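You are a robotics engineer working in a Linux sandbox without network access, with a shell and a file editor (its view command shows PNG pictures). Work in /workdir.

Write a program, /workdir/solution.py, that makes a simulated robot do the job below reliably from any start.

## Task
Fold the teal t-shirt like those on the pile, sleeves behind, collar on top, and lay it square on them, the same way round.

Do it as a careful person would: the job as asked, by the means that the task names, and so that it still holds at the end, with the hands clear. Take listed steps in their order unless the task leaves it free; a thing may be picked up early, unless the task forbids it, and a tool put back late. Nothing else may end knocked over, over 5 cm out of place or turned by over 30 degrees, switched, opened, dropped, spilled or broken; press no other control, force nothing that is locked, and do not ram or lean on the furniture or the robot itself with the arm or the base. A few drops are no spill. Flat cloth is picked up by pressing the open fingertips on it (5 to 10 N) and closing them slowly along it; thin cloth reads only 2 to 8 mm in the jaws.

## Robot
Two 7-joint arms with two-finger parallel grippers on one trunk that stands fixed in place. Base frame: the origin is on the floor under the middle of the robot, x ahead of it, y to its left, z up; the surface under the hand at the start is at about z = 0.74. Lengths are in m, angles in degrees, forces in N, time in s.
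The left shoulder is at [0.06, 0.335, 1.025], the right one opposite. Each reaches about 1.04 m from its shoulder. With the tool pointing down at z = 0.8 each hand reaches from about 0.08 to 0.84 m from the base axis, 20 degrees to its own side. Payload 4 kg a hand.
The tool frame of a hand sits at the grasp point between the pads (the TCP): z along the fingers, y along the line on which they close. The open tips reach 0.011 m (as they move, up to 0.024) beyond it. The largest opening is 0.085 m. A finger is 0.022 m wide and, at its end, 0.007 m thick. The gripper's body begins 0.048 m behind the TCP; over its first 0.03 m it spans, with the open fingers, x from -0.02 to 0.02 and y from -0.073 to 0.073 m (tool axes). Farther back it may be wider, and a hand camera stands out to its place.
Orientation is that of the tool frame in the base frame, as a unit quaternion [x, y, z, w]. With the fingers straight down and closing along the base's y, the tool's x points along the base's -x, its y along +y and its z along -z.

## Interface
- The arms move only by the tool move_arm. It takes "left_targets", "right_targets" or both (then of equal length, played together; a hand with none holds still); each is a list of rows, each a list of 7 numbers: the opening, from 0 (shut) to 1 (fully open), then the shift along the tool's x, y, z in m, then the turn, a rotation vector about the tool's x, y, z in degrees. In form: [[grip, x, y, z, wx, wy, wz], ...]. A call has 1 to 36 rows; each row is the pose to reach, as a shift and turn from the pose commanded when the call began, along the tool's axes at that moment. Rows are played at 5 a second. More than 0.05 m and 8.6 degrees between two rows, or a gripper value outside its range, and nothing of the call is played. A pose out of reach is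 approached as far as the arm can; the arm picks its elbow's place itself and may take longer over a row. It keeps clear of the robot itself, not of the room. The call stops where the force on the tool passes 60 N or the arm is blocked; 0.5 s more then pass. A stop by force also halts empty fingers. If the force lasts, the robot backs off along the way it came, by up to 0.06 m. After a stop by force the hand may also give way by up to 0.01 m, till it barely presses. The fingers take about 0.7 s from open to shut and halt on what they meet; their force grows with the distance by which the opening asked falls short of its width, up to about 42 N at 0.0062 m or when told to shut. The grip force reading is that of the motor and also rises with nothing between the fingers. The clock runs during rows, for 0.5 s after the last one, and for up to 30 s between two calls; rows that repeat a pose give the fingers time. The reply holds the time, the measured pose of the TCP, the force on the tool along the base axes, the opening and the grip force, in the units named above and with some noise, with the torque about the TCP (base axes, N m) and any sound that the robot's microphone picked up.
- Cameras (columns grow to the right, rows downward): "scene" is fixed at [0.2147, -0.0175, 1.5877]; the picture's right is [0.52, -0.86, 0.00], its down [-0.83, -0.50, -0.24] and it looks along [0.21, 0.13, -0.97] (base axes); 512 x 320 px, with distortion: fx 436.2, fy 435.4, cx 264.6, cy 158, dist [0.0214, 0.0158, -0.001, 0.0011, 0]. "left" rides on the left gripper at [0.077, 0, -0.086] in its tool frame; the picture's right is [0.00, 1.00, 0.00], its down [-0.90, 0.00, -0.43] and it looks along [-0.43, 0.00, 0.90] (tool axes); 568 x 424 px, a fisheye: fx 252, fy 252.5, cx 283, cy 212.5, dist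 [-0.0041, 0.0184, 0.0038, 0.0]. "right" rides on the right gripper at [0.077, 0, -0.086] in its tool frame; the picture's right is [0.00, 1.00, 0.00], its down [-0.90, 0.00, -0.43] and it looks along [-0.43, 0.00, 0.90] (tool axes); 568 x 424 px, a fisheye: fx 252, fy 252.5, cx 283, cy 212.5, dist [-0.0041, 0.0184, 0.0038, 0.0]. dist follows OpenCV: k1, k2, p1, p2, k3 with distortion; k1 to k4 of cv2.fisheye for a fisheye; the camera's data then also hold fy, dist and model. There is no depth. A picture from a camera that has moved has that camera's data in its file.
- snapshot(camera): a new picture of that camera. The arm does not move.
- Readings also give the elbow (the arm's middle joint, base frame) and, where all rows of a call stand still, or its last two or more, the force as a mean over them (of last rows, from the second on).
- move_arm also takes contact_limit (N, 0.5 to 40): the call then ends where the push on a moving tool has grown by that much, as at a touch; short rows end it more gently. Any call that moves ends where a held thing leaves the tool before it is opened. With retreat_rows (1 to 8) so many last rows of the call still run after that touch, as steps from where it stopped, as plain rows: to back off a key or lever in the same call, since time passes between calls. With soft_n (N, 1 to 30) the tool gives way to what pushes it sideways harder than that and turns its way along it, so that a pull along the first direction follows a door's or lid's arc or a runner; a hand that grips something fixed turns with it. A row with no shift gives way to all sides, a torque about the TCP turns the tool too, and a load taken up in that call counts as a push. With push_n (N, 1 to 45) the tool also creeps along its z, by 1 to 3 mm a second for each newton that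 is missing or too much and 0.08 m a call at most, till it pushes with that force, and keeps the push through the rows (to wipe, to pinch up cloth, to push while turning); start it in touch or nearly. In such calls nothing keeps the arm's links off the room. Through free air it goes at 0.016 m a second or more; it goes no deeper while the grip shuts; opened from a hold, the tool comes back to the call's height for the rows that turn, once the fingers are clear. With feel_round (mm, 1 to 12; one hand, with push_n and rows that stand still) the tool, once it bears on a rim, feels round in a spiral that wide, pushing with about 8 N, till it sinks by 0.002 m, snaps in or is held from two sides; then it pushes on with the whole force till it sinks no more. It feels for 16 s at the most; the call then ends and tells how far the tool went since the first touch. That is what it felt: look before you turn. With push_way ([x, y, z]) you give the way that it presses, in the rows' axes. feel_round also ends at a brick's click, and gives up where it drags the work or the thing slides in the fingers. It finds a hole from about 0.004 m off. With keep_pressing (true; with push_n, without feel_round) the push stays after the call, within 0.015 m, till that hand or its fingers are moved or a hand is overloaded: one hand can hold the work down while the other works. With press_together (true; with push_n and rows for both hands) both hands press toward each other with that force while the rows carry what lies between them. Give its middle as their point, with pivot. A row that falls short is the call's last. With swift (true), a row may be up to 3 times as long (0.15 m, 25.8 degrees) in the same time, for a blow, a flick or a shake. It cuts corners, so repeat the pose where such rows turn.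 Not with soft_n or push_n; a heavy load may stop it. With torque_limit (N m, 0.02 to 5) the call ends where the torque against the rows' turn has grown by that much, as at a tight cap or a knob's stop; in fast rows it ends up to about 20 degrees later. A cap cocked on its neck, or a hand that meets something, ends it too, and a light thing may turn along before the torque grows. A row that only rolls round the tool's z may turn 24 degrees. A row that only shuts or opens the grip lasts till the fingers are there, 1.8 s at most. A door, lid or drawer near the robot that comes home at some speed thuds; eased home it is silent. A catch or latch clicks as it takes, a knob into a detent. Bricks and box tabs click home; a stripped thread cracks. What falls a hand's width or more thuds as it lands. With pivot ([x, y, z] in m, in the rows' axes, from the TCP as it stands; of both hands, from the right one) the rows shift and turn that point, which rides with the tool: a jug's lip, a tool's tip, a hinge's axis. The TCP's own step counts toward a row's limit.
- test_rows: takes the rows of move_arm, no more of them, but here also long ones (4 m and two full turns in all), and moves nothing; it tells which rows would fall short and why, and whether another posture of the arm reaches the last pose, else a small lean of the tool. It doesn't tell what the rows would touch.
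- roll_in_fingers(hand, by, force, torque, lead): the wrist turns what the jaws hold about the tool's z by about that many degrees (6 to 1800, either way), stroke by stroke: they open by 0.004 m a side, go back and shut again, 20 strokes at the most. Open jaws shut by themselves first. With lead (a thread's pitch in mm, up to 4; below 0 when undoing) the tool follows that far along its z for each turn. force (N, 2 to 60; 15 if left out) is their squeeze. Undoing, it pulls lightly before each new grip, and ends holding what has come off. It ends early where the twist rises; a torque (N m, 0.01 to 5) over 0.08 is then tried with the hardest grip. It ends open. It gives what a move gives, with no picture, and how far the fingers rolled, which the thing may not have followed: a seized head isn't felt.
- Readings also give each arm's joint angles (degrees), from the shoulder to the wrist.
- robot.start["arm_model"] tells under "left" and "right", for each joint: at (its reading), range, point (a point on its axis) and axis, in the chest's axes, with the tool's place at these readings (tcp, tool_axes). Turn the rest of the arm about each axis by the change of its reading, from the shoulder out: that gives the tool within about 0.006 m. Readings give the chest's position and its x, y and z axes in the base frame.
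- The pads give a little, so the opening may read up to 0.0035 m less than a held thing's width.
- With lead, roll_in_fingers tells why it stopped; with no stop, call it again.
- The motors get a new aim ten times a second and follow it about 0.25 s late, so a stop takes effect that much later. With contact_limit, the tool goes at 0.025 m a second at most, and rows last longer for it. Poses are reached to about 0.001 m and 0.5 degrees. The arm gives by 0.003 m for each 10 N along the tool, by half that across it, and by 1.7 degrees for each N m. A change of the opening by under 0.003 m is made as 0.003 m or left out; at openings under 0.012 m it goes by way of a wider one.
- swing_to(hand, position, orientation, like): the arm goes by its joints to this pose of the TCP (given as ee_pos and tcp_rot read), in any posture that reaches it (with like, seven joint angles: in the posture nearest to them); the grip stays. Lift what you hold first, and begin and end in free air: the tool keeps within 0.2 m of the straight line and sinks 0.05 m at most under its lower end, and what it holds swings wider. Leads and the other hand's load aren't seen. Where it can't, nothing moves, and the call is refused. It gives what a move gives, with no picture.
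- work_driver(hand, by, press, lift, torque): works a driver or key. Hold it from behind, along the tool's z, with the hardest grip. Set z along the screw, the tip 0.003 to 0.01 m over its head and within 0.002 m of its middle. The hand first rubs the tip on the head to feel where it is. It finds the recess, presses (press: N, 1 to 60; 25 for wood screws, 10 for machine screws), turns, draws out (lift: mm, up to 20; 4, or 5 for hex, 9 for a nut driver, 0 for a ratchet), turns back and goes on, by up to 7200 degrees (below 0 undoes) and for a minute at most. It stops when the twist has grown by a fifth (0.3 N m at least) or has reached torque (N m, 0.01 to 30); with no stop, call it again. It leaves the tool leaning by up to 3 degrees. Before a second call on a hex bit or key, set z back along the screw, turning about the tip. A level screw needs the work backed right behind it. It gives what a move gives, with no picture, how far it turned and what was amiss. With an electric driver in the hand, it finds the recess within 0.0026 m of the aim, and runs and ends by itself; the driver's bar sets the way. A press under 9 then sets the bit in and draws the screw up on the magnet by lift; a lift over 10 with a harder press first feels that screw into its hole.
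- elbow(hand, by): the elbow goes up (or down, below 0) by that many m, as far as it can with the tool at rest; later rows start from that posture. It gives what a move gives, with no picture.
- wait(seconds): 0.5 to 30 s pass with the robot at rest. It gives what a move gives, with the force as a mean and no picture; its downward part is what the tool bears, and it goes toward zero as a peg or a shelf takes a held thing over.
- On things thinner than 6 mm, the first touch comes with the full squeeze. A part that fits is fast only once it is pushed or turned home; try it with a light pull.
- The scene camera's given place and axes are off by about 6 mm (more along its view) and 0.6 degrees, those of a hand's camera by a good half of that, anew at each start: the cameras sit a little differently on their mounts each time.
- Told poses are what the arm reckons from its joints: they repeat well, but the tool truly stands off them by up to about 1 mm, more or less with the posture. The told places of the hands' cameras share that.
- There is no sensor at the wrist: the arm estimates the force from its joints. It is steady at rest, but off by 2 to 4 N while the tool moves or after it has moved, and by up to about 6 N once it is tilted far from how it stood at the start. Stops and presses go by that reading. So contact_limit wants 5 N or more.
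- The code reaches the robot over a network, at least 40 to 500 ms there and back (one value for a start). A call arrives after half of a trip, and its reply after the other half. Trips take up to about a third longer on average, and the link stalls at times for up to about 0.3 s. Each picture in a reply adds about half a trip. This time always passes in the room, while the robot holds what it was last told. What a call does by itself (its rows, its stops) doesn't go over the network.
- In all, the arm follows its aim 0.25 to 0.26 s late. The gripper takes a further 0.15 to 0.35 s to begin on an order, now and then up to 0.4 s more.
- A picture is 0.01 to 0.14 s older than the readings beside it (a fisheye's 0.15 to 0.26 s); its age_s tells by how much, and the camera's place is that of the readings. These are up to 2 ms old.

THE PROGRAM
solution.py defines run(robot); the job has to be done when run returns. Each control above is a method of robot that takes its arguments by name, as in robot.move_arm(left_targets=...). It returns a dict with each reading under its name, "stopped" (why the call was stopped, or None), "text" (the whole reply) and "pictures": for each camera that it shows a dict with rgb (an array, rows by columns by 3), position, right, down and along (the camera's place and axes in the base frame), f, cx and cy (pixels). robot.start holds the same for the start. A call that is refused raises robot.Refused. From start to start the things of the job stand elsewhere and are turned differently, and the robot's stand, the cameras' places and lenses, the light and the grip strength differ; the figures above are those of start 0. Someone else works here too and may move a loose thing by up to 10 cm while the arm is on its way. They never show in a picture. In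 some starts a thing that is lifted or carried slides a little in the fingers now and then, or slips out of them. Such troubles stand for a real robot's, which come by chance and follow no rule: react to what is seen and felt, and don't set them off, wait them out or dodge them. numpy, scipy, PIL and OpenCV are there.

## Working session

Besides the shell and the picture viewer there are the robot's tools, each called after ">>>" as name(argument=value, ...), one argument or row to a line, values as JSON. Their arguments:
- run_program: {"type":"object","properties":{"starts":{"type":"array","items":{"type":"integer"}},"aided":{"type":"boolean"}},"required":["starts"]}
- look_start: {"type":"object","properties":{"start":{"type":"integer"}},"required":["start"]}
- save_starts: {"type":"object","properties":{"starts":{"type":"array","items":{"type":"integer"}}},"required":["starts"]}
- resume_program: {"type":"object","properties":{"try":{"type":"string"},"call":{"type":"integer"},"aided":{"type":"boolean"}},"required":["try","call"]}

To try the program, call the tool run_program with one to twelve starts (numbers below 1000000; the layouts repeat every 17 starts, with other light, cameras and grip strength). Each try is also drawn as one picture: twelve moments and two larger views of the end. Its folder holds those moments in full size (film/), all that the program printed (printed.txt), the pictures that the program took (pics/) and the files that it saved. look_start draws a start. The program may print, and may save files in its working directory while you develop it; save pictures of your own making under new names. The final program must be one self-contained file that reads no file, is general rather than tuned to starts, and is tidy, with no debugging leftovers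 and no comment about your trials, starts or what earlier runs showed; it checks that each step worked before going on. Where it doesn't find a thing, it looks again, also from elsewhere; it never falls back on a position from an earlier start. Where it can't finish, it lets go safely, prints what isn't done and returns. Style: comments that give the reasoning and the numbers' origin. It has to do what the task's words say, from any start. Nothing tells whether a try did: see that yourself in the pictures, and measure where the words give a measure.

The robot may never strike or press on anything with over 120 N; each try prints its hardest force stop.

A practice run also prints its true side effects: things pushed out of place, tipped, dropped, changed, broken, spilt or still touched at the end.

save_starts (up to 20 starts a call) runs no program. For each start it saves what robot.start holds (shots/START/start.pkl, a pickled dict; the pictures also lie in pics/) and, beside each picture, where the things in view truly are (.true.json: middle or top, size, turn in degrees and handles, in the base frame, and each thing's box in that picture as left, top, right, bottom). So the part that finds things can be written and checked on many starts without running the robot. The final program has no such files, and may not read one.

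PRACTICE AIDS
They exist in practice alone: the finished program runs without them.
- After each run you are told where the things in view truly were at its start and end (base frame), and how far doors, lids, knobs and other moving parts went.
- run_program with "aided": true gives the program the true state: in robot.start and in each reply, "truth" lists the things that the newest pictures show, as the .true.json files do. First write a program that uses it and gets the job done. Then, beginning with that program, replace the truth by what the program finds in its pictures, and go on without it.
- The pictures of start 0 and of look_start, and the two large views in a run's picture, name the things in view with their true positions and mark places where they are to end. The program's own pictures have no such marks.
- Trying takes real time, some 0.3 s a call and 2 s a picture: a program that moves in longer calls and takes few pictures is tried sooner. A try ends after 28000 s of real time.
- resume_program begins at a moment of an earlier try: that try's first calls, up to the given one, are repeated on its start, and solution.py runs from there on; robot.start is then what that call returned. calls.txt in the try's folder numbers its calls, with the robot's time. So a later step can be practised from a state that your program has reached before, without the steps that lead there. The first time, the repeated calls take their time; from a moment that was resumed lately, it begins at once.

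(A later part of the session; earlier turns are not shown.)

```bash
cd /workdir; cat src/b_vision.py
```

```text
# ---------------------------------------------------------------------------------- seeing

class Frame:
    """A level frame: an origin (x, y) and the heading of its u axis in degrees."""

    def __init__(self, x, y, yaw):
        self.origin = np.array([x, y], float)
        self.yaw = float((yaw + 180) % 360 - 180)
        self.u = np.array([np.cos(np.radians(yaw)), np.sin(np.radians(yaw))])
        self.v = np.array([-self.u[1], self.u[0]])

    def xy(self, u, v):
        return self.origin + np.multiply.outer(u, self.u) + np.multiply.outer(v, self.v)

    def at(self, u, v, z):
        return np.append(self.xy(u, v), z)

    def local(self, xy):
        d = np.asarray(xy)[..., :2] - self.origin
        return np.stack([d @ self.u, d @ self.v], -1)

    def moved(self, u=0.0, v=0.0, turn=0.0):
        return Frame(*self.xy(u, v), self.yaw + turn)

    def gap(self, other, u=0.33):
        """How far the other frame's points lie from this one's, at worst, near the chest."""
        return max(np.linalg.norm(self.xy(a, 0.0) - other.xy(a, 0.0)) for a in (u - 0.11, u + 0.11))


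def project(pic, points):
    """Pixel columns and rows of points of the base frame, and which of them the lens sees."""
    d = points - np.asarray(pic["position"], np.float32)
    x, y, z = (d @ np.asarray(pic[k], np.float32) for k in ("right", "down", "along"))
    k = [float(c) for c in pic["dist"]]
    if pic["model"] == "fisheye":
        r = np.hypot(x, y) + 1e-9
        t = np.arctan2(r, z)
        t2 = t * t
        scale = t * (1 + t2 * (k[0] + t2 * (k[1] + t2 * (k[2] + t2 * k[3])))) / r
        a, b, seen = x * scale, y * scale, t < 1.08      # the image circle darkens beyond this
    else:
        x, y, seen = x / np.maximum(z, 0.05), y / np.maximum(z, 0.05), z > 0.05
        r2 = x * x + y * y
        scale = 1 + r2 * (k[0] + r2 * (k[1] + r2 * k[4]))
        a = x * scale + 2 * k[2] * x * y + k[3] * (r2 + 2 * x * x)
        b = y * scale + k[2] * (r2 + 2 * y * y) + 2 * k[3] * x * y
    return pic["f"] * a + pic["cx"], pic["fy"] * b + pic["cy"], seen


def table_colour(rgb):
    """The table fills most of the bright part of any picture; it serves as the white point."""
    pixels = rgb[::4, ::4].reshape(-1, 3).astype(np.float32)
    red = pixels[:, 0]
    return np.maximum(np.median(pixels[red > 0.7 * np.percentile(red, 95)], axis=0), 1.0)


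def classify(rgb):
    """Two layers: how teal and how light (table, print) each pixel is.  Dark pixels, such as the
    fingers, are neither: what lies behind them stays unknown."""
    image = cv2.GaussianBlur(rgb.astype(np.float32), (0, 0), 0.8) / table_colour(rgb)
    red, green, blue = np.moveaxis(image, -1, 0)
    # Against the table's colour teal is about (0.29, 0.48, 0.50): a tint of 0.22, and 0.065 in
    # a pixel that is half table.  Grey comes to 0, and so does a green that lacks the blue.
    cool = np.minimum(green, blue) - 1.5 * np.maximum(0.9 * green - blue, 0)
    tint = (cool - red) / (np.abs(cool) + red + 0.1)
    light = np.clip((red - 0.52) / 0.1, 0, 1)            # the finger pads stay under 0.55
    teal = np.clip((tint - 0.11 + 0.045 * np.clip((red - 0.4) / 0.15, 0, 1)) / 0.08 + 0.5, 0, 1)
    return np.dstack([teal, (1 - teal) * light]).astype(np.float32)


class TopView:
    """What some pictures show of a level plane: +1 teal, -1 not teal, 0 not seen."""

    CELL = 0.002
    LOW, HIGH = np.array([0.10, -0.85]), np.array([0.94, 0.60])    # what the arms can work in

    def __init__(self, pictures, z):
        x, y = (np.arange(a, b, self.CELL, dtype=np.float32) for a, b in zip(self.LOW, self.HIGH))
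        points = np.stack(np.broadcast_arrays(x[:, None], y[None, :], np.float32(z)), -1)
        total = weight = known = 0.0
        for pic in pictures:
            col, row, seen = project(pic, points)
            col[~seen] = -9
            teal, light = cv2.split(cv2.remap(pic["class"], np.float32(col), np.float32(row),
                                              cv2.INTER_LINEAR))
            # A near, steep view counts for more than a far, grazing one.
            ray = points - np.asarray(pic["position"], np.float32)
            worth = np.abs(ray[..., 2]) / (ray * ray).sum(-1) ** 1.5
            total = total + worth * (teal - light)
            weight = weight + worth * (teal + light)
            known = np.maximum(known, teal + light)
        self.map = np.float32(known * total / (weight + 1e-6))
        self.soft = cv2.GaussianBlur(self.map, (0, 0), 1.2)

    def sample(self, xy):
        cells = np.moveaxis((xy - self.LOW) / self.CELL, -1, 0)
        return map_coordinates(self.soft, cells, order=1)


class Pattern:
    """How the shirt's front looks once all beyond left and right and all before start is folded
    away.  What lies past hidden is not looked at."""

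    CELL = 0.002

    def __init__(self, left=1.0, right=1.0, start=0.0, hidden=1.0):
        u, v = np.meshgrid(np.arange(-0.03, 0.48, self.CELL), np.arange(-0.29, 0.29, self.CELL),
                           indexing="ij")

        def filled(half):
            corners = np.array(half + [(a, -b) for a, b in half[::-1]])
            cells = (corners - [u[0, 0], v[0, 0]])[:, ::-1] / self.CELL
            return cv2.fillPoly(np.zeros(u.shape, np.uint8), [np.int32(np.round(cells * 16))], 1,
                                shift=4) > 0

        def depth(mask):
            return cv2.distanceTransform(np.uint8(mask), cv2.DIST_L2, 3) * self.CELL

        cloth = filled(OUTLINE) & (v < left) & (v > -right) & (u > start)
        emblem = filled(EMBLEM)
        teal = cloth & ~emblem
        # Only bands of 12 mm on both sides of each border count, so every border weighs the same.
        sign = 1.0 * (teal & (depth(teal) <= 0.012)) - (~teal & (depth(~teal) <= 0.012))
        sign[filled(LETTERING)] = 0                      # thin letters: neither teal nor light
        keep = (sign != 0) & (u < hidden) & (np.add(*np.indices(u.shape)) % 2 == 0)
        self.u, self.v, self.sign = u[keep], v[keep], sign[keep]
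        self.middle = (start + 0.44) / 2

    def agreement(self, view, frame):
        return view.sample(frame.xy(self.u, self.v)) * self.sign

    def score(self, view, frame):
        """The share of the seen border that fits (1 all, 0 chance), and the share that is seen."""
        value = self.agreement(view, frame)
        seen = np.abs(value).sum() + 1e-6
        return value.sum() / seen, seen / len(value)

    def refine(self, view, frame):
        def pose(p):                                     # mm, mm and degrees, about the middle
            return frame.moved(self.middle + p[0] / 1000, p[1] / 1000, p[2]).moved(-self.middle)

        best = minimize(lambda p: -self.agreement(view, pose(p)).mean(), np.zeros(3),
                        method="Nelder-Mead",
                        options=dict(initial_simplex=np.vstack([np.zeros(3), np.diag([5, 5, 2.0])]),
                                     xatol=0.1, fatol=1e-4))
        return pose(best.x)

    def find(self, view, near=None, within=0.15, turn=30, avoid=None):
        """The best place in the view: anywhere, or near a frame; never on the cells to avoid."""
        step, half = 3 * view.CELL, 62
        image = view.map if avoid is None else np.where(avoid, np.minimum(view.map, 0), view.map)
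        image = cv2.blur(image, (3, 3))[::3, ::3]
        allowed = np.ones(image.shape, bool)
        yaws = np.arange(-180, 180, 5.0)
        if near is not None:
            cells = np.moveaxis(np.indices(image.shape), 0, -1) * step + view.LOW
            allowed = np.linalg.norm(cells - near.xy(self.middle, 0.0), axis=-1) <= within
            yaws = near.yaw + np.arange(-turn, turn + 1, 5.0)
        best = (-np.inf, None)
        for yaw in yaws:
            offsets = Frame(0, 0, yaw).xy(self.u - self.middle, self.v)
            kernel = np.zeros((2 * half + 1, 2 * half + 1), np.float32)
            np.add.at(kernel, tuple(np.round(offsets / step).astype(int).T + half), self.sign)
            match = cv2.filter2D(image, -1, kernel, borderType=cv2.BORDER_CONSTANT)
            match[~allowed] = -np.inf
            cell = np.unravel_index(np.argmax(match), match.shape)
            if match[cell] > best[0]:
                best = (match[cell], Frame(*(view.LOW + step * np.array(cell)), yaw))
        return self.refine(view, best[1].moved(-self.middle))


def covered(frame, u_range, v_range):
    """The cells of a top view that lie in a rectangle of a frame."""
    corners = np.array([frame.xy(u_range[i], v_range[j]) for i, j in ((0, 0), (0, 1), (1, 1), (1, 0))])
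    shape = [len(np.arange(a, b, TopView.CELL)) for a, b in zip(TopView.LOW, TopView.HIGH)]
    cells = np.int32((corners - TopView.LOW)[:, ::-1] / TopView.CELL)
    return cv2.fillPoly(np.zeros(shape, np.uint8), [cells], 1) > 0


def teal_share(view, frame, u_range, v_range):
    """The share of a rectangle of a frame that is seen to be teal."""
    u, v = np.meshgrid(np.linspace(*u_range, 60), np.linspace(*v_range, 60))
    return np.mean(view.sample(frame.xy(u, v)) > 0.2)


def side_edge(view, frame, side, stations):
    """How far the cloth reaches to one side of the centre line at each station along it."""
    out = np.arange(0.062, 0.30, 0.001)                  # begins beside the print
    u, v = np.meshgrid(stations, side * out, indexing="ij")
    return out[np.argmax(view.sample(frame.xy(u, v)) < -0.05, axis=-1)]
```

```bash
cd /workdir; cat src/c_motion.py; cat src/d_job.py
```

```text
# ---------------------------------------------------------------------------------- moving

SHOULDER = {"left": np.array([0.06, 0.335, 1.025]), "right": np.array([0.06, -0.335, 1.025])}
TIP = 0.024                  # the shut finger tips, beyond the TCP
WRIST = 0.334                # from the finger tips back to the wrist's middle (arm model)
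REACH = (0.275, 0.715)       # shoulder to wrist: the elbow's range gives 0.243 to 0.735


class Trouble(Exception):
    """A step did not work."""


def pointing_down(yaw, tilt=(0.0, 0.0)):
    """The tool straight down, closing along the base's y turned by yaw, then tilted so that the
    tips point along the level vector tilt, by its length in degrees."""
    upright = Rotation.from_euler("z", yaw, degrees=True) * Rotation.from_quat([0, 1, 0, 0])
    return Rotation.from_rotvec(np.asarray(tilt) @ [[0, -1, 0], [1, 0, 0]], degrees=True) * upright


def wrist(tip, rot):
    return np.asarray(tip) - WRIST * rot.apply(UP)


def strain(hand, tip, rot):
    """By how much the wrist would lie outside the arm's comfortable reach (m), for each rotation."""
    distance = np.linalg.norm(wrist(tip, rot) - SHOULDER[hand], axis=-1)
    return np.maximum(np.maximum(REACH[0] - distance, distance - REACH[1]), 0.0)


class Arms:
    """Both arms, moved along poses (finger tips, rotation, opening) given in the base frame."""

    def __init__(self, robot):
        self.robot, self.reply = robot, robot.start
        self.pose = {}
        for hand in HANDS:
            opening = self.width(hand) / 0.085
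            self.pose[hand] = (*self.measured(hand), min(opening, 1.0) if opening > 0.15 else 0.0)

    def width(self, hand):
        return self.reply[hand + "_grip_width"]

    def measured(self, hand):
        rot = Rotation.from_quat(self.reply[hand + "_tcp_rot"])
        return np.array(self.reply[hand + "_ee_pos"]) + TIP * rot.apply(UP), rot

    def rows(self, paths):
        """The poses as move_arm wants them: steps of the TCP from the pose commanded last."""
        result = {}
        for hand, path in paths.items():
            tip, rot, _ = self.pose[hand]
            back = rot.inv()
            result[hand + "_targets"] = [
                [float(g), *map(float, back.apply(p - TIP * r.apply(UP) - tip) + TIP * UP),
                 *map(float, (back * r).as_rotvec(degrees=True))] for p, r, g in path]
        return result

    def cut(self, stops, step, turn):
        """Cuts the way through the stops, each {hand: pose}, into rows of at most step (m) and
        turn (degrees).  None in a pose keeps what was before."""
        here = {hand: self.pose[hand] for hand in stops[0]}
        paths = {hand: [] for hand in here}
        for stop in stops:
            there = {hand: tuple(old if new is None else new for old, new in zip(here[hand], stop[hand]))
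                     for hand in here}
            spin = {hand: (here[hand][1].inv() * there[hand][1]).as_rotvec() for hand in here}
            count = max(max((np.linalg.norm(there[h][0] - here[h][0]) + TIP * np.linalg.norm(spin[h])) / step,
                            np.degrees(np.linalg.norm(spin[h])) / turn) for h in here)
            count = max(int(np.ceil(count)), 1)
            for hand in here:
                (p, r, _), (q, _, g) = here[hand], there[hand]
                paths[hand] += [(p + (q - p) * t, r * Rotation.from_rotvec(spin[hand] * t), g)
                                for t in np.arange(1, count + 1) / count]
            here = there
        return paths

    def play(self, paths, **options):
        """Plays the rows.  It is trouble if the hands stop short, unless they were to touch."""
        for first in range(0, len(next(iter(paths.values()))), 36):
            part = {hand: path[first:first + 36] for hand, path in paths.items()}
            self.reply = self.robot.move_arm(**self.rows(part), **options)
            note_reply(self.reply)  # dev
            stopped, short = self.reply["stopped"], False
            for hand, path in part.items():
                tip, rot = self.measured(hand)
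                shift, turn = np.linalg.norm(tip - path[-1][0]), (rot.inv() * path[-1][1]).magnitude()
                # A stop, a push or a pose out of reach leaves the arm commanded to where it is.
                exact = shift < 0.003 and turn < 0.02 and not stopped and not options
                self.pose[hand] = path[-1] if exact else (tip, rot, path[-1][2])
                short |= not options and (shift > 0.012 or turn > 0.08)
            if short or (stopped and "contact_limit" not in options):
                note("NOT ARRIVED", self.reply["text"])  # dev
                raise Trouble(stopped or "a pose was out of reach")

    def through(self, *stops, step=0.048, turn=8.4, **options):
        self.play(self.cut(stops, step, turn), **options)

    def rise(self, z):
        """Takes the hands straight up to at least this height."""
        if min(self.pose[hand][0][2] for hand in HANDS) < z:
            self.through({hand: (np.maximum(self.pose[hand][0], [-9, -9, z]), None, None) for hand in HANDS})

    def fault(self, *stops):
        """What the robot has against a way through these stops, or None."""
        text = self.robot.test_rows(**self.rows(self.cut(stops, 1.0, 90)))["text"]
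        return text if "short" in text else None

    def swing(self, hand, tip, rot, like):
        self.reply = self.robot.swing_to(hand=hand, position=list(map(float, tip - TIP * rot.apply(UP))),
                                         orientation=list(map(float, rot.as_quat())), like=like)
        note_reply(self.reply)  # dev
        self.pose[hand] = (*self.measured(hand), self.pose[hand][2])

    def picture(self, camera):
        pic = dict(self.robot.snapshot(camera=camera)["pictures"][camera])
        pic["class"] = classify(pic["rgb"])
        return pic

    def pictures(self):
        return [self.picture(hand) for hand in HANDS]


# ---------------------------------------------------------------------------------- the job

# The shirts on the pile, measured like the open one: 0.176 wide, and folded across 0.222 from
# the hem, so that their middle is 0.332 from it.
HALF_WIDTH, PILE_FOLD, MIDDLE = 0.088, 0.222, 0.332

# A side fold is pinched a finger's width inside the hem and the shoulder seam (u, v).  It is a
# little narrower at the shoulder, which spreads again while the shirt hangs.
RIDGE_ENDS = ((0.02, 0.089), (0.407, 0.085))
LIFTS = (((0.18, 0.174), (0.165, 0.142)), ((0.162, 0.156), (0.147, 0.124)))

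CROSS_FOLD = 0.215           # 7 mm before the pile's fold: the turn of the layers takes that up
GRIP_SPAN = 0.066            # each hand's distance from the centre line: on the tucked flaps
PINCH_LEAN, CARRY_LEAN = 8, 28
CROSS_OPEN = 0.64
PULL = 0.002
SWEEP = 0
LAYING = ((0.141, 0.208), (0.046, 0.128), (-0.044, 0.048), (-0.080, 0.017))

# Wrists in the middle of their last joint's range, which puts the cameras on the far side.
POSTURE = {"left": [4, 21, -25, 68, 10, 89, -26], "right": [12, 25, -25, 63, 12, 91, -34]}
# Turning and leaning the left hand swings its elbow out toward the wall: begin with it inboard.
ELBOW_IN = [26, 22, 14, 95, -19, 61, 80]
TABLE_MIDDLE = (0.49, 0.03)


class Job:
    def __init__(self, robot):
        self.arms = Arms(robot)
        self.shirt = self.pile = self.pile_top = None
        self.tucked = []                                 # the sides (1 left, -1 right) done

    # ------------------------------------------------------------------------------ finding

    def lookout(self, hand, over):
        """From 0.49 m up, a camera sees the whole shirt past its own fingers."""
        return (np.array([over[0] + 0.02, over[1] + 0.15 * SIDE[hand], TABLE_Z + 0.36]),
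                pointing_down(180, (4, 0)), 1.0)

    def shirt_model(self, pictures, tucked):
        """The pattern of the shirt with these sides tucked in, and a view at its height."""
        return (Pattern(*(HALF_WIDTH if side in tucked else 1.0 for side in (1, -1))),
                TopView(pictures, TABLE_Z + 0.003 + 0.0025 * len(tucked)))

    def find_shirt(self, tucked):
        """Finds the shirt, from other places if need be, and returns the view of it."""
        avoid = None if self.pile is None else covered(self.pile, (0.2, 0.46), (-0.11, 0.11))
        for shift in ((0, 0), (0.08, 0.05), (0.03, -0.12), (-0.08, 0)):
            self.arms.rise(TABLE_Z + 0.12)
            self.arms.through({hand: self.lookout(hand, np.add(TABLE_MIDDLE, shift)) for hand in HANDS})
            pattern, view = self.shirt_model(self.arms.pictures(), tucked)
            frame = pattern.find(view, self.shirt, 0.25, 45, avoid)
            fit, seen = pattern.score(view, frame)
            note("shirt", shift, frame.origin, frame.yaw, fit, seen)  # dev
            if fit > 0.5 and seen > 0.5:
                self.shirt = frame
                return view
        raise Trouble("the shirt cannot be made out")

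    def shirt_is_still_there(self):
        pattern, view = self.shirt_model(self.arms.pictures(), self.tucked)
        frame = pattern.find(view, self.shirt, 0.12, 20)
        note("HOVER", frame.gap(self.shirt), pattern.score(view, frame), pattern.score(view, self.shirt))  # dev
        return frame.gap(self.shirt) < 0.018

    def find_pile(self):
        """Finds the pile from afar, feels how high it is, and places it from straight above."""
        arms = self.arms
        pattern = Pattern(HALF_WIDTH, HALF_WIDTH, PILE_FOLD)
        avoid = covered(self.shirt, (0.1, 0.45), (-0.15, 0.15))
        for y in (TABLE_MIDDLE[1], -0.2, -0.4):
            tip, rot, _ = self.lookout("right", (TABLE_MIDDLE[0], y))
            arms.through({"right": (tip, rot, 1.0)})
            view = TopView([arms.picture("right")], TABLE_Z + 0.035)
            rough = pattern.find(view, avoid=avoid)
            note("rough", rough.xy(MIDDLE, 0.0), rough.yaw, pattern.score(view, rough))  # dev
            if pattern.score(view, rough)[0] < 0.45:
                continue
            # Shut finger tips come down slowly from above any likely pile, at a light touch.
            arms.through({"right": (rough.at(MIDDLE, 0.0, TABLE_Z + 0.14), rot, 0.0)})
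            arms.through({"right": (rough.at(MIDDLE, 0.0, TABLE_Z + 0.005), rot, 0.0)}, contact_limit=6)
            note("touch", arms.measured("right")[0], arms.reply["stopped"], arms.reply["right_ft_force"])  # dev
            top = arms.measured("right")[0][2]
            above = np.append(rough.xy(MIDDLE, 0.0) - (0.03, 0.0), top + 0.26)
            arms.through({"right": (arms.pose["right"][0] + 0.04 * UP, rot, 0.0)}, {"right": (above, rot, 1.0)})
            view = TopView([arms.picture("right")], top - 0.008)    # its edges are rounded off
            frame = pattern.find(view, rough)
            note("pile", frame.xy(MIDDLE, 0.0), frame.yaw, top, pattern.score(view, frame))  # dev
            if top > TABLE_Z + 0.012 and pattern.score(view, frame)[0] > 0.6:
                self.pile, self.pile_top = frame, top
                return
        raise Trouble("the pile cannot be made out")

    # ------------------------------------------------------------------------------ holding

    def pinch(self, grips, opening, least, z):
        """Pinches a loop of cloth at each hand's (place, rotation).  False, with nothing held,
        if the shirt has been moved or less than least comes into the jaws."""
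        arms = self.arms

        def above(hands, height):
            # The height is that of the leaning fingers' lowest corner: 0.011 m is half their width.
            return {hand: (np.append(xy, z + height + 0.011 * abs(rot.apply([1, 0, 0])[2])
                                     + opening * 0.05 * abs(rot.apply([0, 1, 0])[2])), rot, opening)
                    for hand, (xy, rot) in grips.items() if hand in hands}

        arms.through(above(HANDS, 0.08), above(HANDS, 0.035), above(HANDS, 0.035))
        if not self.shirt_is_still_there():
            return False
        empty = HANDS
        for force in (7.5, 10):
            arms.through(above(empty, 0.003))
            # Four rows for the push to build up, then closing in steps gathers all the layers.
            closing = [opening] * 4 + list(np.linspace(opening, 0.17, 5)[1:]) + [0.0, 0.0]
            arms.play({hand: [(*arms.pose[hand][:2], g) for g in closing] for hand in empty}, push_n=force)
            note("PINCH", [(arms.width(h), arms.reply[h + "_gripper_force"]) for h in HANDS])  # dev
            empty = [hand for hand in HANDS if arms.width(hand) < least]
            if not empty:
                return True
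            arms.through(above(empty, 0.02), above(empty, 0.02), step=0.01)
        self.let_go()
        return False

    def carry(self, *stops, **pace):
        """Moves with the cloth.  False if a hand has lost it: empty jaws read under 1.5 mm."""
        try:
            self.arms.through(*stops, **pace)
        except Trouble:
            if min(map(self.arms.width, HANDS)) > 0.0015:
                raise
        note("HELD", [self.arms.width(h) for h in HANDS])  # dev
        return min(map(self.arms.width, HANDS)) > 0.0015

    def let_go(self):
        arms = self.arms
        arms.through({hand: (None, None, 0.35) for hand in HANDS},
                     {hand: (arms.pose[hand][0] + 0.06 * UP, None, None) for hand in HANDS}, step=0.02)

    # ------------------------------------------------------------------------------ the sides

    def plan_tuck(self, shirt, side, lift, drag=0.0):
        """Both ways of sharing out the fold line's ends, as (cost, stops), the better first."""
        steps = ([(0, 0), (0.01, 0.03)]
                 + [(inward - drag, up) for inward, up in (*lift, (0.03, 0.037), (-0.01, 0.012))])
        # Once lifted, each hand pulls 4 mm outward along the line to keep it straight.
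        ways = [[shirt.at(u + taut * (up > 0), side * (v - inward), TABLE_Z + up) for inward, up in steps]
                for (u, v), taut in zip(RIDGE_ENDS, (-0.004, 0.004))]
        # A hand leans only along the line, so that both fingers touch, and only for its reach.
        leans = np.arange(-20, 46, 2)
        rots = pointing_down(shirt.yaw + 180, np.outer(leans, shirt.u))
        plans = []
        for near, far in (HANDS, HANDS[::-1]):
            stops, cost = [{} for _ in steps], 0.0
            for hand, way in zip((near, far), ways):
                prices = abs(leans) + 3000 * np.max([strain(hand, tip, rots) for tip in way], axis=0)
                cost += prices.min()
                for stop, tip in zip(stops, way):
                    stop[hand] = (tip, rots[int(np.argmin(prices))], 0.0)
            # Seen from above, the far arm passes the near wrist: 0.2 m is ample, 0.12 m tight.
            room = 1.0
            for stop in stops:
                p, q = (wrist(*stop[hand][:2])[:2] - SHOULDER[far][:2] for hand in (near, far))
                room = min(room, SIDE[near] * (q[0] * p[1] - q[1] * p[0]) / np.linalg.norm(q))
            plans.append((cost + 400 * max(0.2 - room, 0) + 3000 * max(0.12 - room, 0), stops))
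        return sorted(plans, key=lambda plan: plan[0])

    def next_side(self):
        """The side to tuck next, and how far to drag the shirt that way while doing so, which
        brings one that lies far to the side into the reach of both arms."""
        if self.tucked:
            return -self.tucked[0], 0.0

        def cost(choice):
            side, drag = choice
            return (400 * drag + self.plan_tuck(self.shirt, side, LIFTS[0], drag)[0][0]
                    + self.plan_tuck(self.shirt.moved(0, side * drag), -side, LIFTS[1])[0][0])

        return min(((side, drag) for side in (1, -1) for drag in np.arange(0, 0.19, 0.02)), key=cost)

    def tuck(self):
        """Folds one side and its sleeve behind the shirt.  Returns a view of the result."""
        arms = self.arms
        side, drag = self.next_side()
        for _ in range(4):
            for _, stops in self.plan_tuck(self.shirt, side, LIFTS[len(self.tucked)], drag):
                hover = {hand: (tip + 0.08 * UP, rot, g) for hand, (tip, rot, g) in stops[0].items()}
                note("plan", side, list(hover), "drag", drag, [round(np.degrees(np.arccos(min(1, -w[1].apply(UP)[2])))) for w in hover.values()], arms.fault(hover, *stops))  # dev
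                if not arms.fault(hover, *stops):
                    break
            else:
                raise Trouble("the fold line is out of reach")
            # Doubled, the shirt's two layers read 2.5 mm or more.
            if not self.pinch({hand: (tip[:2], rot) for hand, (tip, rot, _) in stops[0].items()},
                              0.42, 0.002, TABLE_Z + 0.002):
                self.find_shirt(self.tucked)
                side, drag = self.next_side()
                continue
            if not (self.carry(*stops[1:3], step=0.03) and self.carry(*stops[3:], step=0.025)):
                arms.through(stops[-1], step=0.025)      # put down what is still held
            self.let_go()
            view = self.find_shirt(self.tucked + [side])
            stations = np.array([0.02, 0.11, 0.21, 0.31, 0.40])  # dev
            note("EDGES", side_edge(view, self.shirt, 1, stations), side_edge(view, self.shirt, -1, stations))  # dev
            note_truth(self, side)  # dev
            outside = teal_share(view, self.shirt, (0.0, 0.42), side * (HALF_WIDTH + np.array([0.015, 0.035])))
            note("OUTSIDE", outside)  # dev
            if outside < 0.05:
                self.tucked.append(side)
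                return view
            drag = 0.0
        raise Trouble("a side of the shirt would not stay behind it")

    # ------------------------------------------------------------------------------ the stack

    def across(self, frame, hand, lean, back=0.0):
        """The tool closing along the shirt, its wrist leaning out to its own side and back."""
        return (Rotation.from_rotvec(np.multiply.outer(-back, np.append(frame.v, 0)), degrees=True)
                * pointing_down(frame.yaw + 90, np.multiply.outer(-SIDE[hand] * lean, frame.v)))

    def holding(self, frame, u, z):
        """Both hands holding the cross fold at u and z, leaning more only where reach needs it."""
        lean, back = (grid.ravel() for grid in np.meshgrid(np.arange(CARRY_LEAN, 66, 1.5),
                                                           np.arange(-30, 41, 1.5)))
        # The loop's middle, 0.01 m up the fingers, keeps its place; 2 mm more keep the fold taut.
        v = GRIP_SPAN + PULL - 0.01 * (np.sin(np.radians(lean)) - np.sin(np.radians(PINCH_LEAN)))
        stop = {}
        for hand in HANDS:
            rots = self.across(frame, hand, lean, back)
            tips = np.column_stack([frame.xy(u, SIDE[hand] * v), np.full(len(v), z)])
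            best = int(np.argmin((lean - CARRY_LEAN) ** 2 + 2 * back ** 2 + 1e5 * strain(hand, tips, rots)))
            stop[hand] = (tips[best], rots[best], 0.0)
            note("   lean", hand, lean[best], back[best])  # dev
        return stop

    def pick_up(self, view):
        """Lifts the strip by its cross fold, so that its halves hang back to back."""
        arms = self.arms
        for _ in range(3):
            stations = CROSS_FOLD + np.arange(-0.04, 0.041, 0.02)
            left, right = (np.median(side_edge(view, self.shirt, side, stations)) for side in (1, -1))
            strip = self.shirt.moved(CROSS_FOLD, np.clip((left - right) / 2, -0.015, 0.015))
            grips = {hand: (strip.xy(0.0, SIDE[hand] * GRIP_SPAN), self.across(strip, hand, PINCH_LEAN))
                     for hand in HANDS}
            ready = {hand: (strip.at(0, 0.11 * SIDE[hand], TABLE_Z + 0.21), grips[hand][1], CROSS_OPEN)
                     for hand in HANDS}
            arms.swing("left", *ready["left"][:2], ELBOW_IN)
            arms.through(ready)
            # With the flaps there are twice as many layers as in a side fold.
            if self.pinch(grips, CROSS_OPEN, 0.005, TABLE_Z + 0.006):
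                break
            view = self.find_shirt(self.tucked)
        else:
            raise Trouble("the folded sides could not be pinched")
        if not self.carry({hand: (arms.pose[hand][0] + 0.03 * UP, None, 0.0) for hand in HANDS},
                          self.holding(strip, 0.1, TABLE_Z + 0.19),
                          self.holding(strip, 0.1, self.pile_top + 0.238), step=0.03):
            raise Trouble("the shirt slipped while it was lifted")

    def lay_on_pile(self):
        arms, top = self.arms, self.pile_top
        pattern = Pattern(HALF_WIDTH, HALF_WIDTH, PILE_FOLD, hidden=0.38)
        for _ in range(3):
            if not self.carry(self.holding(self.pile.moved(MIDDLE), 0.147, top + 0.238), step=0.03, turn=6):
                raise Trouble("the shirt slipped on the way to the pile")
            view = TopView(arms.pictures(), top - 0.008)
            seen = pattern.find(view, self.pile)
            note("pile again", seen.xy(MIDDLE, 0.0), seen.yaw, seen.gap(self.pile), pattern.score(view, seen), pattern.score(view, self.pile))  # dev
            if seen.gap(self.pile) < 0.02:
                break
            self.pile = seen
        target = Frame(*(seen.xy(MIDDLE, 0.0) + self.pile.xy(MIDDLE, 0.0)) / 2, (seen.yaw + self.pile.yaw) / 2)
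        self.pile = target.moved(-MIDDLE)
        note("TARGET", target.origin, target.yaw)  # dev
        self.carry(*(self.holding(target, u, top + up) for u, up in LAYING), step=0.02)
        ahead = np.append(target.u, 0)
        steps = [[(0, 0, 0.3), (-0.01, 0.004, 0.5), (-0.055, 0.008, 0.5), (-0.055, 0.06, 0.5)],
                 [(0, 0, 0.3), (-0.012, 0.008, 0.5), (-0.05, 0.02, 0.5), (-0.05, 0.06, 0.5)],
                 [(0, 0, 0.3), (-0.018, 0.004, 0.7), (-0.04, 0.022, 0.7), (-0.04, 0.06, 0.7)]][SWEEP]
        arms.through(*({hand: (arms.pose[hand][0] + u * ahead + up * UP, None, g) for hand in HANDS}
                       for u, up, g in steps), step=0.01)

    def do(self):
        for hand in HANDS:
            self.arms.swing(hand, *self.lookout(hand, TABLE_MIDDLE)[:2], POSTURE[hand])
        self.find_shirt([])
        self.find_pile()
        self.tuck()
        view = self.tuck()
        if ONLY_TUCKS: return  # dev
        self.pick_up(view)
        self.lay_on_pile()
        inspect(self.arms, self.pile, self.pile_top)  # dev


def run(robot):
    vary(robot, globals())  # dev
    try:
        Job(robot).do()
    except (Trouble, robot.Refused) as trouble:
        print("Not done:", str(trouble)[:200])
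```

>>> run_program(
  starts=[0,2,3,4,5,7,8,9,10,11,13,14],
  aided=true,
)

```text
start 0: the program ran to its end; ended at 87 s after 41 calls; force stops 0; side effects: none; picture: runs/009_start0/film.png
truly, at the start (base frame, m): teal t-shirt middle [0.493, -0.006, 0.742], its own corners (two of the hem, then the upper outer ends) [[0.247, 0.138, 0.742], [0.278, -0.193, 0.742], [0.63, -0.247, 0.743], [0.584, 0.255, 0.743]], the middle of its top edge [0.695, 0.012, 0.742], 100% lying open; folded teal t-shirt middle [0.411, -0.357, 0.771], turned -62.0 degrees; folded teal t-shirt middle [0.418, -0.352, 0.75], turned -65.0 degrees
truly, at the end (base frame, m): teal t-shirt middle [0.495, -0.004, 0.747], its own corners (two of the hem, then the upper outer ends) [[0.263, 0.002, 0.742], [0.272, -0.06, 0.741], [0.591, 0.042, 0.741], [0.609, -0.046, 0.745]], the middle of its top edge [0.693, 0.015, 0.742], 53% lying open; folded teal t-shirt middle [0.411, -0.357, 0.771], turned -62.0 degrees; folded teal t-shirt middle [0.418, -0.352, 0.75], turned -65.0 degrees

start 2: the program ran to its end; ended at 83 s after 41 calls; force stops 0; side effects: none; picture: runs/009_start2/film.png
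truly, at the start (base frame, m): teal t-shirt middle [0.509, 0.065, 0.742], its own corners (two of the hem, then the upper outer ends) [[0.288, 0.245, 0.742], [0.268, -0.087, 0.742], [0.608, -0.194, 0.743], [0.639, 0.309, 0.743]], the middle of its top edge [0.712, 0.052, 0.742], 100% lying open; folded teal t-shirt middle [0.401, -0.438, 0.771], turned -80.0 degrees; folded teal t-shirt middle [0.412, -0.426, 0.75], turned -83.0 degrees
truly, at the end (base frame, m): teal t-shirt middle [0.51, 0.073, 0.747], its own corners (two of the hem, then the upper outer ends) [[0.279, 0.126, 0.742], [0.28, 0.058, 0.741], [0.628, 0.132, 0.746], [0.614, 0.057, 0.752]], the middle of its top edge [0.708, 0.065, 0.742], 51% lying open

start 3: the program ran to its end; ended at 90 s after 41 calls; force stops 0; side effects: none; picture: runs/009_start3/film.png
truly, at the start (base frame, m): teal t-shirt middle [0.499, 0.023, 0.742], its own corners (two of the hem, then the upper outer ends) [[0.282, 0.208, 0.742], [0.255, -0.124, 0.742], [0.593, -0.238, 0.743], [0.632, 0.264, 0.742]], the middle of its top edge [0.701, 0.006, 0.742], 100% lying open; folded teal t-shirt middle [0.429, -0.441, 0.771], turned -93.0 degrees; folded teal t-shirt middle [0.439, -0.441, 0.75], turned -95.0 degrees
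truly, at the end (base frame, m): teal t-shirt middle [0.502, 0.038, 0.748], its own corners (two of the hem, then the upper outer ends) [[0.276, 0.103, 0.742], [0.27, 0.026, 0.742], [0.619, 0.084, 0.746], [0.602, 0.051, 0.756]], the middle of its top edge [0.7, 0.012, 0.742], 52% lying open

start 4: the program ran to its end; ended at 87 s after 41 calls; force stops 0; side effects: none; picture: runs/009_start4/film.png
truly, at the start (base frame, m): teal t-shirt middle [0.535, 0.048, 0.742], its own corners (two of the hem, then the upper outer ends) [[0.252, 0.089, 0.742], [0.406, -0.206, 0.742], [0.752, -0.123, 0.743], [0.52, 0.325, 0.743]], the middle of its top edge [0.714, 0.141, 0.742], 100% lying open; folded teal t-shirt middle [0.436, -0.436, 0.771], turned -78.0 degrees; folded teal t-shirt middle [0.446, -0.424, 0.75], turned -80.0 degrees
truly, at the end (base frame, m): teal t-shirt middle [0.538, 0.046, 0.747], its own corners (two of the hem, then the upper outer ends) [[0.315, -0.03, 0.742], [0.345, -0.08, 0.742], [0.606, 0.159, 0.743], [0.657, 0.049, 0.746]], the middle of its top edge [0.715, 0.138, 0.742], 51% lying open

start 5: the program ran to its end; ended at 90 s after 41 calls; force stops 0; side effects: none; picture: runs/009_start5/film.png
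truly, at the start (base frame, m): teal t-shirt middle [0.476, 0.061, 0.742], its own corners (two of the hem, then the upper outer ends) [[0.22, 0.187, 0.742], [0.275, -0.141, 0.742], [0.629, -0.169, 0.742], [0.548, 0.329, 0.743]], the middle of its top edge [0.676, 0.094, 0.742], 100% lying open; folded teal t-shirt middle [0.423, -0.408, 0.771], turned -114.0 degrees; folded teal t-shirt middle [0.432, -0.403, 0.75], turned -116.0 degrees
truly, at the end (base frame, m): teal t-shirt middle [0.478, 0.068, 0.747], its own corners (two of the hem, then the upper outer ends) [[0.248, 0.055, 0.742], [0.257, 0.0, 0.741], [0.56, 0.137, 0.741], [0.598, 0.032, 0.745]], the middle of its top edge [0.676, 0.098, 0.742], 51% lying open

start 7: the program ran to its end; ended at 92 s after 41 calls; force stops 0; side effects: none; picture: runs/009_start7/film.png
truly, at the start (base frame, m): teal t-shirt middle [0.483, 0.043, 0.742], its own corners (two of the hem, then the upper outer ends) [[0.248, 0.204, 0.742], [0.255, -0.129, 0.742], [0.604, -0.206, 0.743], [0.592, 0.298, 0.743]], the middle of its top edge [0.686, 0.048, 0.742], 100% lying open; folded teal t-shirt middle [0.413, -0.462, 0.771], turned -102.0 degrees; folded teal t-shirt middle [0.423, -0.464, 0.75], turned -104.0 degrees
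truly, at the end (base frame, m): teal t-shirt middle [0.479, 0.049, 0.746], its own corners (two of the hem, then the upper outer ends) [[0.245, 0.086, 0.742], [0.255, 0.017, 0.742], [0.592, 0.114, 0.745], [0.577, 0.0, 0.741]], the middle of its top edge [0.679, 0.055, 0.742], 52% lying open

start 8: the program ran to its end; ended at 87 s after 41 calls; force stops 0; side effects: none; picture: runs/009_start8/film.png
truly, at the start (base frame, m): teal t-shirt middle [0.466, 0.043, 0.742], its own corners (two of the hem, then the upper outer ends) [[0.211, 0.172, 0.742], [0.263, -0.157, 0.742], [0.617, -0.188, 0.743], [0.54, 0.31, 0.743]], the middle of its top edge [0.666, 0.075, 0.742], 100% lying open; folded teal t-shirt middle [0.439, -0.426, 0.771], turned -88.0 degrees; folded teal t-shirt middle [0.449, -0.421, 0.75], turned -90.0 degrees
truly, at the end (base frame, m): teal t-shirt middle [0.465, 0.038, 0.748], its own corners (two of the hem, then the upper outer ends) [[0.232, 0.03, 0.742], [0.245, -0.038, 0.742], [0.551, 0.096, 0.747], [0.582, 0.004, 0.745]], the middle of its top edge [0.662, 0.07, 0.742], 51% lying open

start 9: the program ran to its end; ended at 84 s after 41 calls; force stops 0; side effects: none; picture: runs/009_start9/film.png
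truly, at the start (base frame, m): teal t-shirt middle [0.479, 0.047, 0.742], its own corners (two of the hem, then the upper outer ends) [[0.215, 0.155, 0.742], [0.293, -0.168, 0.742], [0.649, -0.171, 0.743], [0.532, 0.32, 0.743]], the middle of its top edge [0.676, 0.095, 0.742], 100% lying open; folded teal t-shirt middle [0.361, -0.436, 0.771], turned -75.0 degrees; folded teal t-shirt middle [0.371, -0.424, 0.75], turned -77.0 degrees
truly, at the end (base frame, m): teal t-shirt middle [0.475, 0.041, 0.747], its own corners (two of the hem, then the upper outer ends) [[0.246, 0.009, 0.742], [0.259, -0.038, 0.741], [0.563, 0.137, 0.741], [0.6, 0.001, 0.746]], the middle of its top edge [0.67, 0.089, 0.742], 50% lying open

start 10: the program ran to its end; ended at 90 s after 41 calls; force stops 0; side effects: none; picture: runs/009_start10/film.png
truly, at the start (base frame, m): teal t-shirt middle [0.468, 0.082, 0.742], its own corners (two of the hem, then the upper outer ends) [[0.22, 0.223, 0.742], [0.255, -0.108, 0.742], [0.609, -0.157, 0.743], [0.556, 0.345, 0.743]], the middle of its top edge [0.67, 0.103, 0.742], 100% lying open; folded teal t-shirt middle [0.507, -0.373, 0.771], turned -88.0 degrees; folded teal t-shirt middle [0.518, -0.368, 0.75], turned -90.0 degrees
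truly, at the end (base frame, m): teal t-shirt middle [0.462, 0.082, 0.748], its own corners (two of the hem, then the upper outer ends) [[0.23, 0.083, 0.742], [0.238, 0.021, 0.741], [0.552, 0.137, 0.741], [0.576, 0.062, 0.744]], the middle of its top edge [0.658, 0.107, 0.742], 51% lying open; folded teal t-shirt middle [0.507, -0.373, 0.771], turned -88.0 degrees; folded teal t-shirt middle [0.518, -0.368, 0.75], turned -90.0 degrees

start 11: the program ran to its end; ended at 90 s after 41 calls; force stops 0; side effects: none; picture: runs/009_start11/film.png
truly, at the start (base frame, m): teal t-shirt middle [0.512, 0.012, 0.742], its own corners (two of the hem, then the upper outer ends) [[0.234, 0.079, 0.742], [0.36, -0.23, 0.742], [0.713, -0.179, 0.743], [0.523, 0.288, 0.743]], the middle of its top edge [0.7, 0.088, 0.742], 100% lying open; folded teal t-shirt middle [0.427, -0.363, 0.771], turned -116.0 degrees; folded teal t-shirt middle [0.436, -0.359, 0.75], turned -119.0 degrees
truly, at the end (base frame, m): teal t-shirt middle [0.512, 0.006, 0.747], its own corners (two of the hem, then the upper outer ends) [[0.29, -0.057, 0.742], [0.318, -0.122, 0.741], [0.59, 0.106, 0.741], [0.641, -0.008, 0.745]], the middle of its top edge [0.695, 0.088, 0.742], 52% lying open; folded teal t-shirt middle [0.427, -0.363, 0.771], turned -116.0 degrees

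start 13: the program ran to its end; ended at 93 s after 41 calls; force stops 0; side effects: none; picture: runs/009_start13/film.png
truly, at the start (base frame, m): teal t-shirt middle [0.531, 0.103, 0.742], its own corners (two of the hem, then the upper outer ends) [[0.281, 0.239, 0.742], [0.322, -0.091, 0.742], [0.676, -0.133, 0.743], [0.613, 0.367, 0.743]], the middle of its top edge [0.732, 0.128, 0.742], 100% lying open; folded teal t-shirt middle [0.457, -0.33, 0.771], turned -59.0 degrees; folded teal t-shirt middle [0.463, -0.325, 0.75], turned -62.0 degrees
truly, at the end (base frame, m): teal t-shirt middle [0.537, 0.058, 0.747], its own corners (two of the hem, then the upper outer ends) [[0.305, 0.056, 0.742], [0.316, 0.006, 0.742], [0.625, 0.108, 0.747], [0.654, 0.017, 0.745]], the middle of its top edge [0.734, 0.092, 0.742], 52% lying open; folded teal t-shirt middle [0.457, -0.33, 0.771], turned -59.0 degrees; folded teal t-shirt middle [0.463, -0.325, 0.75], turned -62.0 degrees

start 14: the program ran to its end; ended at 87 s after 41 calls; force stops 0; side effects: none; picture: runs/009_start14/film.png
truly, at the start (base frame, m): teal t-shirt middle [0.5, 0.013, 0.742], its own corners (two of the hem, then the upper outer ends) [[0.277, 0.191, 0.742], [0.26, -0.142, 0.742], [0.602, -0.245, 0.743], [0.627, 0.259, 0.743]], the middle of its top edge [0.703, 0.002, 0.742], 100% lying open; folded teal t-shirt middle [0.449, -0.392, 0.771], turned -59.0 degrees; folded teal t-shirt middle [0.454, -0.387, 0.75], turned -62.0 degrees
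truly, at the end (base frame, m): teal t-shirt middle [0.502, 0.024, 0.747], its own corners (two of the hem, then the upper outer ends) [[0.273, 0.077, 0.742], [0.274, 0.017, 0.741], [0.618, 0.077, 0.745], [0.613, 0.029, 0.752]], the middle of its top edge [0.7, 0.014, 0.742], 52% lying open; folded teal t-shirt middle [0.449, -0.392, 0.771], turned -59.0 degrees
```

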